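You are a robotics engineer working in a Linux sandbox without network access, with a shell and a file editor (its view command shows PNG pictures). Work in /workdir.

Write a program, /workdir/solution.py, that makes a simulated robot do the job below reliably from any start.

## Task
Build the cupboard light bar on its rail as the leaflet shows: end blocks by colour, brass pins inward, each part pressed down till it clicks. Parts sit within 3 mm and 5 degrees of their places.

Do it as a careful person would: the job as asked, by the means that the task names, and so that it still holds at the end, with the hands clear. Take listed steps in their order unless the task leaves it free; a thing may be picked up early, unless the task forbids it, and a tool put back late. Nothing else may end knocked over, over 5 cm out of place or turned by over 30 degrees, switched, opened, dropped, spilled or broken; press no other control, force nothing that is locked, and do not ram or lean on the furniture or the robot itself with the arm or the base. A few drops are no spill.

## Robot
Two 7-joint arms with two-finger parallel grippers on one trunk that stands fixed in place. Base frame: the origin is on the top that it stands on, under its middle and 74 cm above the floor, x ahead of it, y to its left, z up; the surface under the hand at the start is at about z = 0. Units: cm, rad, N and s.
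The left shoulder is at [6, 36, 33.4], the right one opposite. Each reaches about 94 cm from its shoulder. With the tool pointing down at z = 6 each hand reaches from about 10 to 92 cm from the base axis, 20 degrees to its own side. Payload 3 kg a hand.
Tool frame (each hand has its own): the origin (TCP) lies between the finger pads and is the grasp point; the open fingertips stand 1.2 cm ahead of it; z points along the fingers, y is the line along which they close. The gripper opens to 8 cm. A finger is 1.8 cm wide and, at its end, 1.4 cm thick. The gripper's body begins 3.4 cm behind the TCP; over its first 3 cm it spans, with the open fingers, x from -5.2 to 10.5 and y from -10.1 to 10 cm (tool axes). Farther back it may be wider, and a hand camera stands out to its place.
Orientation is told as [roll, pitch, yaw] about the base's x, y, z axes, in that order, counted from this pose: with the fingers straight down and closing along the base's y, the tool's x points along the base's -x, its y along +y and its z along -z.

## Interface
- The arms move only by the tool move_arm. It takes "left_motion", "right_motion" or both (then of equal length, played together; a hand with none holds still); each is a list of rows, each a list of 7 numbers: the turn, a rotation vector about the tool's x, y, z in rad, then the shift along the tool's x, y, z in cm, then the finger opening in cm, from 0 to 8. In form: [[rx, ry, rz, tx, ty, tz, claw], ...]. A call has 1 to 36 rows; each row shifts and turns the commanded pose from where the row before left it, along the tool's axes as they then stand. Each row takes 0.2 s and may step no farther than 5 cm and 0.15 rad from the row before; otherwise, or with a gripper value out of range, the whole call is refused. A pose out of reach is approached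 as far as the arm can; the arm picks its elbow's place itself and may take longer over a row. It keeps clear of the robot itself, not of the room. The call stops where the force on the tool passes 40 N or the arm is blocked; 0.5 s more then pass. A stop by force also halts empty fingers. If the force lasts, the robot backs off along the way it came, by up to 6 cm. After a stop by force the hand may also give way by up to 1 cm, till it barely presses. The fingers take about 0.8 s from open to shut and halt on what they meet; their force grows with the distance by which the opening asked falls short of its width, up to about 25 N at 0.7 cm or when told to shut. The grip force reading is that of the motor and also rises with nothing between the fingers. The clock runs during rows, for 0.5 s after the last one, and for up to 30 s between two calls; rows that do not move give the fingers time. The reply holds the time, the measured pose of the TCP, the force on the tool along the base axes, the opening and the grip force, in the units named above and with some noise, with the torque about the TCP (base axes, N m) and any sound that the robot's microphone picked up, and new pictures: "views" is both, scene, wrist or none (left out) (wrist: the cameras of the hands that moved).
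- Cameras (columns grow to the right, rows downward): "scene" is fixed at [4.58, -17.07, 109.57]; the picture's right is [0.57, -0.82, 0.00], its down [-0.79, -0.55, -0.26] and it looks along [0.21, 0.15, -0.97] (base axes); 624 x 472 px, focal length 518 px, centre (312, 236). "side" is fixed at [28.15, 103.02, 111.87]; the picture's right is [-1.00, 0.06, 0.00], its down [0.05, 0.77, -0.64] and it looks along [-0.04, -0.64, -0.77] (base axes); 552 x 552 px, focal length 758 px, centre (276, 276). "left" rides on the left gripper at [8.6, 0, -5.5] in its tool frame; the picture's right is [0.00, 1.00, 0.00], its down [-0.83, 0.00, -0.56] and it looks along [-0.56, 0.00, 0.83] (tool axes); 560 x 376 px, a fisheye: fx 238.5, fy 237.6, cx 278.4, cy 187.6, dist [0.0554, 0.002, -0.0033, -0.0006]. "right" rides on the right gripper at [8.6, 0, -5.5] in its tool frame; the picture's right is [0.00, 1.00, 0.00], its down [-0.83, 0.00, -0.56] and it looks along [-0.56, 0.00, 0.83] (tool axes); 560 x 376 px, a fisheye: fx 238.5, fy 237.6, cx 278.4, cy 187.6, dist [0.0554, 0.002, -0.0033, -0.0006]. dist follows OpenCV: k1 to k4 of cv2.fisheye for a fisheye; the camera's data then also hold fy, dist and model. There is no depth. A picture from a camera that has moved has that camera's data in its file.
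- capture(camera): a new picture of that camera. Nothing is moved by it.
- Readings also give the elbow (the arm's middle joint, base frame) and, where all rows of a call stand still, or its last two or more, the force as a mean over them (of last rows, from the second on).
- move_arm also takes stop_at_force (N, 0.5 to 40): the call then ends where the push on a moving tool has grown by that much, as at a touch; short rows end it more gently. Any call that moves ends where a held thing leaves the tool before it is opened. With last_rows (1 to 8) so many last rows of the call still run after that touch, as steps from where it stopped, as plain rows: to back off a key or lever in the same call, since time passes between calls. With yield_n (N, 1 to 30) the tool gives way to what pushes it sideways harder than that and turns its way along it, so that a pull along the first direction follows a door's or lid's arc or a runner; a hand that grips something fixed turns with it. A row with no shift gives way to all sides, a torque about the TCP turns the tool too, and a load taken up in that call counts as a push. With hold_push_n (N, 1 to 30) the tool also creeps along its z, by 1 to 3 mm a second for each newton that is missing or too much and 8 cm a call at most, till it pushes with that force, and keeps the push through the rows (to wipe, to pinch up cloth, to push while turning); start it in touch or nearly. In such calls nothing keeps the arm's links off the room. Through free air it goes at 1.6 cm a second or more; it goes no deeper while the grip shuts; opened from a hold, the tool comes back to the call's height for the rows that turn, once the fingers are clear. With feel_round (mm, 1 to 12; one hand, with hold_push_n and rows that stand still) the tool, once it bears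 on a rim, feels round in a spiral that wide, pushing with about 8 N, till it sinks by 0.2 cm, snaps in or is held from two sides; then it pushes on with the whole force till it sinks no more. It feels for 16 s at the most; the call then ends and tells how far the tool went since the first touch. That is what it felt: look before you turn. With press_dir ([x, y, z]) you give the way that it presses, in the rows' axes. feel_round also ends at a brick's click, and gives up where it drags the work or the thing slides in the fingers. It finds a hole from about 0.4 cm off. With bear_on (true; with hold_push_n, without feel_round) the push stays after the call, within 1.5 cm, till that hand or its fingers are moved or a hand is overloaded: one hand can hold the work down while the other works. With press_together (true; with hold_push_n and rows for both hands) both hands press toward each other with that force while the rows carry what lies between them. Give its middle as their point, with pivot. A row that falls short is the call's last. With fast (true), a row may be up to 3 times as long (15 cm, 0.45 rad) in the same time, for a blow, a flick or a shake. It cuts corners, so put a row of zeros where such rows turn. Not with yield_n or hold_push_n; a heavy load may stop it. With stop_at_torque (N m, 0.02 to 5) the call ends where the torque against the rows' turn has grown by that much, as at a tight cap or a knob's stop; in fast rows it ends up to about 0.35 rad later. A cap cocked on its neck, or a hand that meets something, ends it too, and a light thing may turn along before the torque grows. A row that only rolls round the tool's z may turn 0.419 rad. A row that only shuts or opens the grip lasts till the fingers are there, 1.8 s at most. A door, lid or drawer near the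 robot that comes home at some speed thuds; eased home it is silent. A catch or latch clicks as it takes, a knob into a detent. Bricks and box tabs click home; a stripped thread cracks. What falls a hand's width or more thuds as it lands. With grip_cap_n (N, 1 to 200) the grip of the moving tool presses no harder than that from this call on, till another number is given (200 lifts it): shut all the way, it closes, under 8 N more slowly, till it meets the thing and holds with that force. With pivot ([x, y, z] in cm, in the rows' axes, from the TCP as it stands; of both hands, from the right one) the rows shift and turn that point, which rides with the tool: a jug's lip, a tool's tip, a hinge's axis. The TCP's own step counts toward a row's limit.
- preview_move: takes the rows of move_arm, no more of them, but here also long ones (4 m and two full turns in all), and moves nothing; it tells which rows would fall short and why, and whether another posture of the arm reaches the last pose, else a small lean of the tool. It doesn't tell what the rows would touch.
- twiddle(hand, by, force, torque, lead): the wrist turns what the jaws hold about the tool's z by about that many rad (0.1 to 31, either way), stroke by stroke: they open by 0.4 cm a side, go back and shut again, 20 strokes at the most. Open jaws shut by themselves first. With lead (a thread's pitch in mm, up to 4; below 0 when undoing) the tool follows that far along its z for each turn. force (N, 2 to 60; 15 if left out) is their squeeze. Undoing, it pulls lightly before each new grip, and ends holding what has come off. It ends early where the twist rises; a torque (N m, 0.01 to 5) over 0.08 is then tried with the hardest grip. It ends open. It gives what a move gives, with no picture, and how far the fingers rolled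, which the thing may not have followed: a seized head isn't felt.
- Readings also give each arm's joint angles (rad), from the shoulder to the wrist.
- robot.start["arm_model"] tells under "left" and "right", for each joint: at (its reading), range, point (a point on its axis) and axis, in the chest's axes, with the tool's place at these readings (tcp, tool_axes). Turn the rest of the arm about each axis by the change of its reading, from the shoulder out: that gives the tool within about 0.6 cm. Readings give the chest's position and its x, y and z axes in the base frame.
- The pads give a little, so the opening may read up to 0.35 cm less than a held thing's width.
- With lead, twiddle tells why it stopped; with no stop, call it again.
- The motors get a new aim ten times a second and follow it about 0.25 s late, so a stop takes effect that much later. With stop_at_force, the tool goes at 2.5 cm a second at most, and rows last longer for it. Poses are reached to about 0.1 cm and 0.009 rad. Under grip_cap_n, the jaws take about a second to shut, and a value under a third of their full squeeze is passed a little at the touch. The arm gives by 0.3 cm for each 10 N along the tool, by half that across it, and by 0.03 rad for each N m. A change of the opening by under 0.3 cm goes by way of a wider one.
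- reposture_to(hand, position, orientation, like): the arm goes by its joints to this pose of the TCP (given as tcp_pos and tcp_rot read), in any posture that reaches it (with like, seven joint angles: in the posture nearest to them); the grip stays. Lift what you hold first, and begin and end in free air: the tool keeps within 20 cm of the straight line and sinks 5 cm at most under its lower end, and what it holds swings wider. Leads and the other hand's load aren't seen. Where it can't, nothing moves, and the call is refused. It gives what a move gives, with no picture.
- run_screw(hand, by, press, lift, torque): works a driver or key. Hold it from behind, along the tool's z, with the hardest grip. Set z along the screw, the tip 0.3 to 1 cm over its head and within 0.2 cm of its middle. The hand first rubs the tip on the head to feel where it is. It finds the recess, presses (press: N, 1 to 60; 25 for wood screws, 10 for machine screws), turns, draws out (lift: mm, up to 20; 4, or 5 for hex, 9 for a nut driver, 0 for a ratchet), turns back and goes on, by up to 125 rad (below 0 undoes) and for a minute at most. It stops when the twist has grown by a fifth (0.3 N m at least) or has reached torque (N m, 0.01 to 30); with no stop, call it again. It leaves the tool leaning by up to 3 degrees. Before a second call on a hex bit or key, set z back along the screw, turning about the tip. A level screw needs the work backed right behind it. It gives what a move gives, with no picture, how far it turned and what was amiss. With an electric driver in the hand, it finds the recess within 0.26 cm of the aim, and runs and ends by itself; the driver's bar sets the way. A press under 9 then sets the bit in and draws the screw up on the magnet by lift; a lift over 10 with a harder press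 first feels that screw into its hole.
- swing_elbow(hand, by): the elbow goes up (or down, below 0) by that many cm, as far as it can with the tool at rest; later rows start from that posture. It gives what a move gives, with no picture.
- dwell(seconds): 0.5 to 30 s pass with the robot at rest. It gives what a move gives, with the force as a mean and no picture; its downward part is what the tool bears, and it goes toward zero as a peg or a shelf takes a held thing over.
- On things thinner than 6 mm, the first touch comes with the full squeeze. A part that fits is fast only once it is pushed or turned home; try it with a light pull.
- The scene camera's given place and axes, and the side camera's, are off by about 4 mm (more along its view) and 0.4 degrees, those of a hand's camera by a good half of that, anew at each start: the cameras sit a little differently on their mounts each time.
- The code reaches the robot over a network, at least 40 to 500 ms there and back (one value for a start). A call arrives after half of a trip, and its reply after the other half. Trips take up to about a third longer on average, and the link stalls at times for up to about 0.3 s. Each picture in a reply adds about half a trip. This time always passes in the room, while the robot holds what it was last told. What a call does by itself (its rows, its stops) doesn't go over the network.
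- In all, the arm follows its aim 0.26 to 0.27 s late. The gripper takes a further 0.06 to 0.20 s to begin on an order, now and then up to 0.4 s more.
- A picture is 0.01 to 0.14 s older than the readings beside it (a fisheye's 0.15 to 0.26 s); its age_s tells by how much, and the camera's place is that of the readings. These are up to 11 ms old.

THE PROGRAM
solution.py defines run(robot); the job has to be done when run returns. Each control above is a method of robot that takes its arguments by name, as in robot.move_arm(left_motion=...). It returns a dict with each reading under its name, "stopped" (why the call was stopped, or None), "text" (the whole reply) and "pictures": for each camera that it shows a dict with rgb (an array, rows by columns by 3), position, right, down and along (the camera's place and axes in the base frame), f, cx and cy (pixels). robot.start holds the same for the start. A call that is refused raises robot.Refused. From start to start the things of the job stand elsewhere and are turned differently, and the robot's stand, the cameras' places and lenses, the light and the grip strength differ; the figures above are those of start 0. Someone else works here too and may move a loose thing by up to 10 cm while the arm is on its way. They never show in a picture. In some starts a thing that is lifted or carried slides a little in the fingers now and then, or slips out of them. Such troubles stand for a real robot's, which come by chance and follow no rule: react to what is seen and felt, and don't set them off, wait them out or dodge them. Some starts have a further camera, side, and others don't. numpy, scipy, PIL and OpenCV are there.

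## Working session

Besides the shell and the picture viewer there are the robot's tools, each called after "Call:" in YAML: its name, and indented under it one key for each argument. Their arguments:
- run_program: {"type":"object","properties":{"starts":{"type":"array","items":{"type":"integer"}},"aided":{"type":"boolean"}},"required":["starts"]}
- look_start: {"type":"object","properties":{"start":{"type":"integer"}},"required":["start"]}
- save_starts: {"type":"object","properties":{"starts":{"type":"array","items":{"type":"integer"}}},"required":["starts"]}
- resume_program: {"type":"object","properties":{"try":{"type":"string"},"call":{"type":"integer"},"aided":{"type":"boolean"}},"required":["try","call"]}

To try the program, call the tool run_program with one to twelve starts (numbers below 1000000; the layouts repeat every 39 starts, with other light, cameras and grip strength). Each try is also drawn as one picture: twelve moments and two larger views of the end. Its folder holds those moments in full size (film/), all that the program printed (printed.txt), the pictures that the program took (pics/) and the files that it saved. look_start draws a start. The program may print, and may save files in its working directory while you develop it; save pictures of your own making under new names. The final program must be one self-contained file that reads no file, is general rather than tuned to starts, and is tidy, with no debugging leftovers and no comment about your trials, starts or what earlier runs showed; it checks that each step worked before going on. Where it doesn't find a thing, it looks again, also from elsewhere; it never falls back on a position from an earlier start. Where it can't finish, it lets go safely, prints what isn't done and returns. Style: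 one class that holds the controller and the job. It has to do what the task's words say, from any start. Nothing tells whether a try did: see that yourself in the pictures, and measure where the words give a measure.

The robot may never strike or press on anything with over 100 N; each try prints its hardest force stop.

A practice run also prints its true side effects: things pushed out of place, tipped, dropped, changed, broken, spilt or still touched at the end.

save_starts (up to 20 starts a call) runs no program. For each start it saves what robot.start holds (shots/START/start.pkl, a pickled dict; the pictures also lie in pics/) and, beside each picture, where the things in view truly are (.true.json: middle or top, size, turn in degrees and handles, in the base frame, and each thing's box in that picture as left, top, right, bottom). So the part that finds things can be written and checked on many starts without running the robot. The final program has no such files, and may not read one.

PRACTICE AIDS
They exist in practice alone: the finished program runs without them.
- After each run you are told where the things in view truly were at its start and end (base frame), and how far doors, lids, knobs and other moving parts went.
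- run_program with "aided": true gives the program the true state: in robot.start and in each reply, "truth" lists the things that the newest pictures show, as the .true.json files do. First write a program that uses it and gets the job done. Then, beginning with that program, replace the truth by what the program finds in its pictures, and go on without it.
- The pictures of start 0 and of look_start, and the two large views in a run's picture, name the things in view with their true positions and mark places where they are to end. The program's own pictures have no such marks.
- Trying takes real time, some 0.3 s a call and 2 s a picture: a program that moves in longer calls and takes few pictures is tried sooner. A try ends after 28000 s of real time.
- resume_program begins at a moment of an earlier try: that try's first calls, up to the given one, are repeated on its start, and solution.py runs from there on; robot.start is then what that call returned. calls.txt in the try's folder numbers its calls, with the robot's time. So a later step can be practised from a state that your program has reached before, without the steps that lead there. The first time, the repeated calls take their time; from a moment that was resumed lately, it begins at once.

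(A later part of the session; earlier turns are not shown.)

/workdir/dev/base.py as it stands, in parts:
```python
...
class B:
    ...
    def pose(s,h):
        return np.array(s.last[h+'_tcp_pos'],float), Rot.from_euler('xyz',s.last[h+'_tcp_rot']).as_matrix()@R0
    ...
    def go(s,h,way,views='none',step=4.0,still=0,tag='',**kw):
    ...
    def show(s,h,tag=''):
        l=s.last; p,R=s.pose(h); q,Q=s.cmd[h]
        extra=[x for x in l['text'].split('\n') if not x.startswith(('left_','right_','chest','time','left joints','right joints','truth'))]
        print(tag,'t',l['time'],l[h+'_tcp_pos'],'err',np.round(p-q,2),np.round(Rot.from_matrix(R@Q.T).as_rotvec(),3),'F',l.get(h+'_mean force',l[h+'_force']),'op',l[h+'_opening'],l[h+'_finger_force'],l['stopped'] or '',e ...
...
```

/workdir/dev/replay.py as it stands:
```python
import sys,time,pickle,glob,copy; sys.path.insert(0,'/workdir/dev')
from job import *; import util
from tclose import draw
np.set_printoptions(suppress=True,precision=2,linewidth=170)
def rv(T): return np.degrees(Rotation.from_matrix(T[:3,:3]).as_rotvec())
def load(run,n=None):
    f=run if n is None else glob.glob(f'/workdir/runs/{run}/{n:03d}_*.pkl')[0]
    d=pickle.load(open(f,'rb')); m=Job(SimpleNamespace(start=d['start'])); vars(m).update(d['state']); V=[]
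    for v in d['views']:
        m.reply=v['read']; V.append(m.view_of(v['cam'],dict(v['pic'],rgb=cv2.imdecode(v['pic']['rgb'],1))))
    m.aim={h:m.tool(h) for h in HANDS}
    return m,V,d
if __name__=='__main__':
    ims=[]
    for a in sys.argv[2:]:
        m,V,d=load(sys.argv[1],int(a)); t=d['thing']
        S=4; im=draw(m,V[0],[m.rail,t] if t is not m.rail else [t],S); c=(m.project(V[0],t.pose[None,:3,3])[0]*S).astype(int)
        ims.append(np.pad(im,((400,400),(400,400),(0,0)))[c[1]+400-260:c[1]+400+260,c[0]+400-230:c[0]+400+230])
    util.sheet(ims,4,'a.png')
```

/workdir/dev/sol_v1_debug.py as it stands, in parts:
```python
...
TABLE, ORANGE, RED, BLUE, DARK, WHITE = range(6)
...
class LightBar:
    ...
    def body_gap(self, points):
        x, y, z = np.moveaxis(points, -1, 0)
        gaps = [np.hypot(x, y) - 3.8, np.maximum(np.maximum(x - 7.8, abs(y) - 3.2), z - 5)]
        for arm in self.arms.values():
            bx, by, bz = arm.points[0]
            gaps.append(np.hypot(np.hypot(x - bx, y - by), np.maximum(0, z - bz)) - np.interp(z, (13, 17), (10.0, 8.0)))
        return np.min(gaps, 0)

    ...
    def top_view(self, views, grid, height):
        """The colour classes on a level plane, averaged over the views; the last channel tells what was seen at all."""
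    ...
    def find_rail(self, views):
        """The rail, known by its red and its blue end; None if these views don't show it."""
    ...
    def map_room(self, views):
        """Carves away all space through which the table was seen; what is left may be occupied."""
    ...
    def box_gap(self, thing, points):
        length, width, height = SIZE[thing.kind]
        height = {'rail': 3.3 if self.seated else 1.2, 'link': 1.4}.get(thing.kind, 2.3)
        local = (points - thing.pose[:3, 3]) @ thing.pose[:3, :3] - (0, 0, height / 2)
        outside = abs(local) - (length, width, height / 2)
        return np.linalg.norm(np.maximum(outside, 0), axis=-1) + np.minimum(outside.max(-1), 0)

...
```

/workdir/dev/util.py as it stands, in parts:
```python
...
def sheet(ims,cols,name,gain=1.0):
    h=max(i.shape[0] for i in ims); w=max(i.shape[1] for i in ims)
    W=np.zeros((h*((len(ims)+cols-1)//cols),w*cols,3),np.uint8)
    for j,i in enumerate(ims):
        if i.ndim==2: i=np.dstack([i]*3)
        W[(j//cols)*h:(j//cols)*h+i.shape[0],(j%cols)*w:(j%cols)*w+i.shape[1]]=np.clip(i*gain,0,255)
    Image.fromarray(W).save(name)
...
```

```bash
cd /workdir/runs/011_start4; grep -n -B14 -A6 "pop" printed.txt | cut -c1-230; grep -n -E " (59[0-9]|60[0-3])\.[0-9]" calls.txt; grep -E "Setback|survey|no route|preview|plan" printed.txt | cut -c1-200 | sed -n 1,48p
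```

```text
77-  press 12 [0.05 0.04 0.94]  [0.9, -0.7, 0.4]
78-  meas #33 rail 0.82 [ 0.   -0.01] 0.06 su 0.09 | part 1.00 [ 0.26 -0.03  0.19] [-1.4 -0. ] loose [0.26 0.19] -1.4 | mount [-0.02  0.    0.01] [-0.06 -0.08 -0.05]
79-  before None [0.01 0.01 0.98]  [0.1, 0.1, -0.1]
80-  press 12 [0.07 0.05 0.9 ]  [-0.3, -1.1, 0.0]
81-Setback: the link does not click in.
82-  443 at left (array([ 28.1 , -12.06,   4.52]), 1.75)
83-540 survey #34 views 18 found 8 kept 8 seated 7 wall 75.0 rail [28.45  8.26] -90.8 sup 0.83 goal False cpu 96
84-540 plan link [49.8 28.4] -> [28.5  8.3  1.9] left cost 4.1 grip [0. 0. 2.] [ 0.   -0.2   3.14] q [-0.8  0.4  0.8  2.6 -0.5  0.2 -0.6]
85-  pre #35 sup 1.00 [-0.01 -0.03] -0.9
86-  meas #36 rail 0.85 [-0.01 -0.  ] -0.11 su 0.08 | part 0.76 [ 0.12 -0.06  0.07] [-0. -0.] loose [0.18 0.13] -0.6 | mount [-0.02 -0.02 -0.02] [ 0.13 -0.07 -0.07]
87-  meas #37 rail 0.84 [-0.02  0.02] -0.02 su 0.08 | part 0.84 [ 0.18 -0.06  0.07] [-0.3 -0. ] loose [0.26 0.13] -1.4 | mount [-0.02 -0.03 -0.03] [ 0.12 -0.07 -0.07]
88-  before None [-0.04 -0.03  0.99]  [0.9, 0.2, -0.7]
89-  press 12 [-0.04  0.    0.67]  [0.2, -0.2, 0.5]
90-  press 25 [-0.08 -0.08  0.08] CLICK [-0.3, 1.1, 1.9]
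91:  601 REPLY ["left joints allow a turn about the tool's z of: [5.585, -5.585]", 'heard: pop']
92-  603 SEATED link 8
93-603 plan link [ 28.4 -20.6] -> [ 28.2 -11.7   1.9] left cost 5.0 grip [-0.  0.  2.] [-0.    0.25 -0.  ] q [ 0.8  0.6  0.3  2.1 -0.5  0.2 -2.9]
94-  pre #38 sup 1.00 [0.04 0.1 ] -0.9
95-  meas #39 rail 0.68 [-0.03 -0.18] 0.39 su 0.09 | part 0.94 [-0.09  0.04  0.15] [-0.4 -0. ] loose [-0.09  0.15] -0.4 | mount [-0.05  0.01 -0.03] [-0.02 -0.02  0.01]
96-  meas #40 rail 0.65 [ 0.01 -0.03] 0.01 su 0.08 | part 0.93 [-0.06  0.07  0.05] [-0.1  0. ] loose [-0.09  0.13] -0.3 | mount [-0.02 -0.   -0.03] [0.02 0.01 0.01]
97-  before None [-0.02 -0.05  1.04]  [0.5, 0.2, 0.5]
353:353 591.0 s reposture_to
354:354 592.6 s move_arm
355:355 593.4 s move_arm
356:356 593.5 s capture
357:357 594.6 s reposture_to
358:358 596.7 s move_arm
359:359 600.2 s move_arm
360:360 601.4 s move_arm
361:361 602.8 s move_arm
85 survey #1 views 18 found 14 kept 14 seated 0 wall 78.5 rail [28.41  8.47] -90.6 sup 0.75 goal False cpu 35
85 plan lamp [19.7 -4.8] -> [28.2 -6.5  0.5] left cost 1.2 grip [ 0.  -0.   1.8] [0. 0. 0.] q [ 0.6  0.3  0.5  2.6 -0.4  0.3 -2.7]
142 plan lamp [38.5  1.2] -> [28.3  3.5  0.5] right cost 1.9 grip [0.  0.  1.8] [0. 0. 0.] q [ 1.1  0.4 -0.3  2.4  0.2  0.4  0.2]
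181 plan lamp [19.  18.5] -> [28.4 13.5  0.5] right cost 2.4 grip [-0.   0.   1.8] [0. 0. 0.] q [ 1.2  0.5  0.1  2.2 -0.1  0.5 -0.7]
214 plan lamp [35.1 15.5] -> [28.5 23.4  0.5] right cost 4.5 grip [0.  0.  1.8] [ 0.  0. -0.] q [ 1.1  0.5  0.   2.1 -0.   0.6 -0.5]
247 plan power block [43.3 34.1] -> [28.7 30.4  0.5] right cost 7.3 grip [0. 0. 2.] [ 0.   -0.2   3.14] q [ 1.2  1.2 -0.1  0.9 -0.1  1.   1.5]
282 plan sensor block [ 37.2 -24.6] -> [20.  -7.7  0. ] right cost 10.7 grip [ 0. -0.  2.] [-0.    0.25  0.35] q [ 0.7  0.1 -0.3  2.8 -0.4  0.5 -0.5]
313 plan sensor block [20.  -7.6] -> [ 28.2 -13.7   0.5] left cost 2.1 grip [-0.   0.   1.8] [0.   0.   3.14] q [ 1.3  0.3 -0.   2.5  0.   0.3 -1.1]
354 plan link [35.9 -5.5] -> [28.4 -1.6  1.9] left cost 1.3 grip [-0.   0.   1.8] [0.   0.   3.14] q [ 0.7  0.4  0.3  2.3 -0.2  0.4 -1.7]
387 plan link [ 28.5 -20.7] -> [ 28.2 -11.6   1.9] left cost 2.8 grip [0.  0.  1.8] [0.   0.   3.14] q [ 1.2  0.6 -0.   2.   0.   0.6 -0.2]
Setback: the link does not click in.
540 survey #34 views 18 found 8 kept 8 seated 7 wall 75.0 rail [28.45  8.26] -90.8 sup 0.83 goal False cpu 96
540 plan link [49.8 28.4] -> [28.5  8.3  1.9] left cost 4.1 grip [0. 0. 2.] [ 0.   -0.2   3.14] q [-0.8  0.4  0.8  2.6 -0.5  0.2 -0.6]
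603 plan link [ 28.4 -20.6] -> [ 28.2 -11.7   1.9] left cost 5.0 grip [-0.  0.  2.] [-0.    0.25 -0.  ] q [ 0.8  0.6  0.3  2.1 -0.5  0.2 -2.9]
636 plan link [35.2 32.7] -> [28.3 18.3  1.9] left cost 7.2 grip [-0.  0.  2.] [0.   0.25 3.14] q [-0.1  0.   0.   2.9 -1.5  0.2 -0.9]
Setback: there is no way to take the link.
755 survey #45 views 18 found 5 kept 5 seated 10 wall 75.0 rail [28.36  8.2 ] -90.6 sup 0.84 goal False cpu 138
Setback: there is no way to take the link.
863 survey #46 views 18 found 5 kept 5 seated 10 wall 75.0 rail [28.35  8.2 ] -90.6 sup 0.84 goal False cpu 173
Setback: there is no way to take the link.
971 survey #47 views 18 found 5 kept 5 seated 10 wall 75.0 rail [28.37  8.19] -90.6 sup 0.84 goal False cpu 207
Setback: there is no way to take the link.
1077 survey #48 views 18 found 5 kept 5 seated 10 wall 75.0 rail [28.35  8.2 ] -90.6 sup 0.83 goal False cpu 242
Setback: there is no way to take the link.
1185 survey #49 views 18 found 5 kept 5 seated 10 wall 75.0 rail [28.37  8.2 ] -90.6 sup 0.83 goal False cpu 278
Setback: there is no way to take the link.
1293 survey #50 views 18 found 5 kept 5 seated 10 wall 75.0 rail [28.36  8.2 ] -90.6 sup 0.83 goal False cpu 308
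Setback: there is no way to take the link.
1396 survey #51 views 18 found 5 kept 5 seated 10 wall 75.0 rail [28.36  8.2 ] -90.6 sup 0.83 goal False cpu 338
Setback: there is no way to take the link.
1498 survey #52 views 18 found 5 kept 5 seated 10 wall 75.0 rail [28.36  8.2 ] -90.6 sup 0.84 goal False cpu 368
Setback: there is no way to take the link.
1600 survey #53 views 18 found 5 kept 5 seated 10 wall 75.0 rail [28.37  8.2 ] -90.6 sup 0.84 goal False cpu 394
Setback: there is no way to take the link.
1698 survey #54 views 18 found 5 kept 5 seated 10 wall 75.0 rail [28.35  8.19] -90.6 sup 0.84 goal False cpu 421
Setback: there is no way to take the link.
1797 survey #55 views 18 found 5 kept 5 seated 10 wall 75.0 rail [28.36  8.2 ] -90.6 sup 0.84 goal False cpu 447
Setback: there is no way to take the link.
1897 survey #56 views 18 found 5 kept 5 seated 10 wall 75.0 rail [28.36  8.2 ] -90.6 sup 0.83 goal False cpu 485
Setback: there is no way to take the link.
```

```bash
cd /workdir/dev; cat base.py > ../solution.py; cat >> ../solution.py <<'E'

def run(robot):
    b=B(robot); h='left'; b.show(h,'start')
    def tr():
        r=robot.capture(camera=h); print(r.get('heard'),[ (t['name'][:5],t['centre'],t['foot_top_z'],t['yaw']) for t in r.get('truth',[]) if abs(t['centre'][0]-28.4)<1])
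    p,R=b.pose(h); op=b.last[h+'_opening']
    b.last=robot.move_arm(left_motion=[[0,0,0,0,0,0,op+.9]]*2,views='none'); b.show(h,'open'); tr()
    b.last=robot.move_arm(left_motion=[[0,0,0,0,0,0,0]]*2,views='none'); b.show(h,'shut'); tr()
    b.cmd[h]=b.pose(h); p,R=b.pose(h)
    b.go(h,[(p-[0,0,1.0],R,0)],step=0.1,stop_at_force=12,tag='press'); tr()
    b.go(h,[(p-[0,0,1.0],R,0)],step=0.1,stop_at_force=25,tag='press'); tr()
    b.last=robot.move_arm(left_motion=[[0,0,0,0,0,0,op+.9]]*2,views='none'); b.show(h,'open'); tr()
    b.last=robot.move_arm(left_motion=[[0,0,0,0,0,0,0]]*2,views='none'); b.show(h,'shut'); tr()
    for i in range(8):
        p,R=b.cmd[h]; b.go(h,[(p+[0,0,.06],R,0)],step=0.1,still=2,tag='pull')
    tr()
E
```

```text
(no output)
```

Call:
resume_program:
  try: "011_start4"
  call: 359
  aided: true

```text
start 4: the program ran to its end; ended at 617 s after 21 calls; force stops 0; side effects: lb link0 is still touched; picture: runs/013_start4/film.png
truly, at the start (base frame, cm): light rail middle [28.4, 8.5, 0.6], turned -91.0 degrees; lamp module middle [19.0, 18.5, 1.1], turned 123.0 degrees; lamp module middle [35.1, 15.6, 1.1], turned -89.0 degrees; lamp module middle [38.5, 1.2, 1.1], turned -154.0 degrees; lamp module middle [19.7, -4.7, 1.1], turned 119.0 degrees; power block middle [43.3, 34.2, 1.1], turned 165.0 degrees; sensor block middle [37.2, -24.5, 1.1], turned -129.0 degrees; link piece middle [49.8, 28.4, 0.7], turned 121.0 degrees; link piece middle [23.9, 38.2, 0.7], turned -154.0 degrees; link piece middle [35.9, -5.4, 0.7], turned -164.0 degrees; link piece middle [28.4, -20.7, 0.7], turned 103.0 degrees; link piece middle [35.2, 32.7, 0.7], turned -130.0 degrees; opal cover middle [42.2, 25.2, 1.2], turned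 -107.0 degrees; opal cover middle [41.2, 11.2, 1.2], turned -116.0 degrees; opal cover middle [44.0, -14.0, 1.2], turned 51.0 degrees; opal cover middle [35.4, -15.4, 1.2], turned -96.0 degrees
truly, at the end (base frame, cm): light rail middle [28.4, 8.2, 1.0], turned -91.0 degrees; lamp module middle [28.4, 13.2, 2.0], turned 89.0 degrees; lamp module middle [28.6, 23.2, 2.0], turned -91.0 degrees; lamp module middle [28.3, 3.2, 2.0], turned -91.0 degrees; lamp module middle [28.2, -6.8, 2.0], turned 89.0 degrees; power block middle [28.6, 30.3, 2.1], turned -91.0 degrees; sensor block middle [28.1, -13.9, 2.0], turned -91.0 degrees; link piece middle [28.4, 8.2, 3.1], turned 89.0 degrees; link piece middle [23.9, 38.2, 0.7], turned -154.0 degrees; link piece middle [28.3, -1.8, 3.0], turned -91.0 degrees; link piece middle [28.4, -20.5, 0.7], turned 104.0 degrees; link piece middle [35.2, 32.7, 0.7], turned -130.0 degrees; opal cover middle [42.2, 25.2, 1.2], turned -107.0 degrees; opal cover middle [41.2, 11.2, 1.2], turned -116.0 degrees; opal cover middle [44.0, -14.0, 1.2], turned 51.0 degrees; opal cover middle [35.4, -15.4, 1.2], turned -96.0 degrees
5, 2.6], -91.0), ('link ', [28.4, 8.3, 2.6], [1.9, 3.3], 89.0), ('link ', [28.3, -1.7, 2.6], [1.9, 3.3], -91.0), ('link ', [28.4, -20.5, 0.7], [0.0, 1.4], 104.0)]
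shut t 606.0 [28.41, 8.12, 3.86] err [ 0.   -0.01  0.  ] [ 0.009  0.001 -0.   ] F [0.16, 0.15, 0.23] op 1.73 34.0  ['head pan, tilt: [0.08, 1.129]']
None [('light', [28.4, 8.3, 0.6], [0.0, 1.2], -91.0), ('lamp ', [28.5, 13.3, 1.6], [0.5, 2.6], 89.0), ('lamp ', [28.6, 23.3, 1.6], [0.5, 2.6], -91.0), ('lamp ', [28.3, 3.3, 1.6], [0.5, 2.6], -91.0), ('lamp ', [28.2, -6.7, 1.6], [0.5, 2.6], 89.0), ('power', [28.7, 30.4, 1.6], [0.5, 2.7], -91.0), ('senso', [28.1, -13.8, 1.6], [0.5, 2.6], -91.0), ('link ', [28.4, 8.3, 2.6], [1.9, 3.3], 89.0), ('link ', [28.3, -1.7, 2.6], [1.9, 3.3], -91.0), ('link ', [28.4, -20.5, 0.7], [0.0, 1.4], 104.0)]
pull t 608.1 [28.43, 8.14, 3.94] err [0.02 0.01 0.02] [ 0.009  0.001 -0.   ] F [-0.25, 0.3, -0.34] op 1.73 33.7  ['head pan, tilt: [0.08, 1.129]']
pull t 609.3 [28.42, 8.13, 3.93] err [ 0.01  0.   -0.05] [ 0.009  0.001 -0.   ] F [-0.12, 0.07, -1.5] op 1.73 34.5  ['head pan, tilt: [0.08, 1.129]']
pull t 610.5 [28.44, 8.13, 4.03] err [ 0.03  0.   -0.01] [ 0.009  0.001 -0.   ] F [-0.07, 0.22, -1.39] op 1.73 34.5  ['head pan, tilt: [0.08, 1.129]']
pull t 611.7 [28.43, 8.1, 4.13] err [ 0.02 -0.03  0.03] [ 0.009  0.001 -0.   ] F [-0.1, -0.48, -4.58] op 1.73 33.7  ['head pan, tilt: [0.08, 1.129]']
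pull t 612.9 [28.36, 8.1, 4.21] err [-0.05 -0.03  0.05] [ 0.009  0.001 -0.   ] F [-0.03, -0.16, -4.88] op 1.73 33.7  ['head pan, tilt: [0.08, 1.129]']
pull t 614.1 [28.36, 8.1, 4.21] err [-0.05 -0.03 -0.01] [ 0.009  0.001 -0.   ] F [-0.21, -0.17, -4.69] op 1.73 34.1  ['head pan, tilt: [0.08, 1.129]']
pull t 615.4 [28.38, 8.08, 4.29] err [-0.03 -0.05  0.01] [ 0.009  0.001 -0.   ] F [-0.07, -0.12, -4.67] op 1.73 34.2  ['head pan, tilt: [0.08, 1.129]']
pull t 616.6 [28.38, 8.08, 4.29] err [-0.03 -0.05 -0.05] [ 0.009  0.001 -0.   ] F [-0.31, -0.06, -4.94] op 1.73 34.3  ['head pan, tilt: [0.08, 1.129]']
None [('light', [28.4, 8.2, 1.0], [0.4, 1.7], -91.0), ('lamp ', [28.4, 13.2, 2.0], [0.9, 3.1], 89.0), ('lamp ', [28.6, 23.2, 2.0], [1.0, 3.1], -91.0), ('lamp ', [28.3, 3.2, 2.0], [0.9, 3.0], -91.0), ('lamp ', [28.2, -6.8, 2.0], [0.9, 3.0], 89.0), ('power', [28.6, 30.3, 2.1], [1.0, 3.2], -91.0), ('senso', [28.1, -13.9, 2.0], [0.9, 3.0], -91.0), ('link ', [28.4, 8.2, 3.1], [2.4, 3.8], 89.0), ('link ', [28.3, -1.8, 3.0], [2.3, 3.7], -91.0), ('link ', [28.4, -20.5, 0.7], [0.0, 1.4], 104.0)]
```

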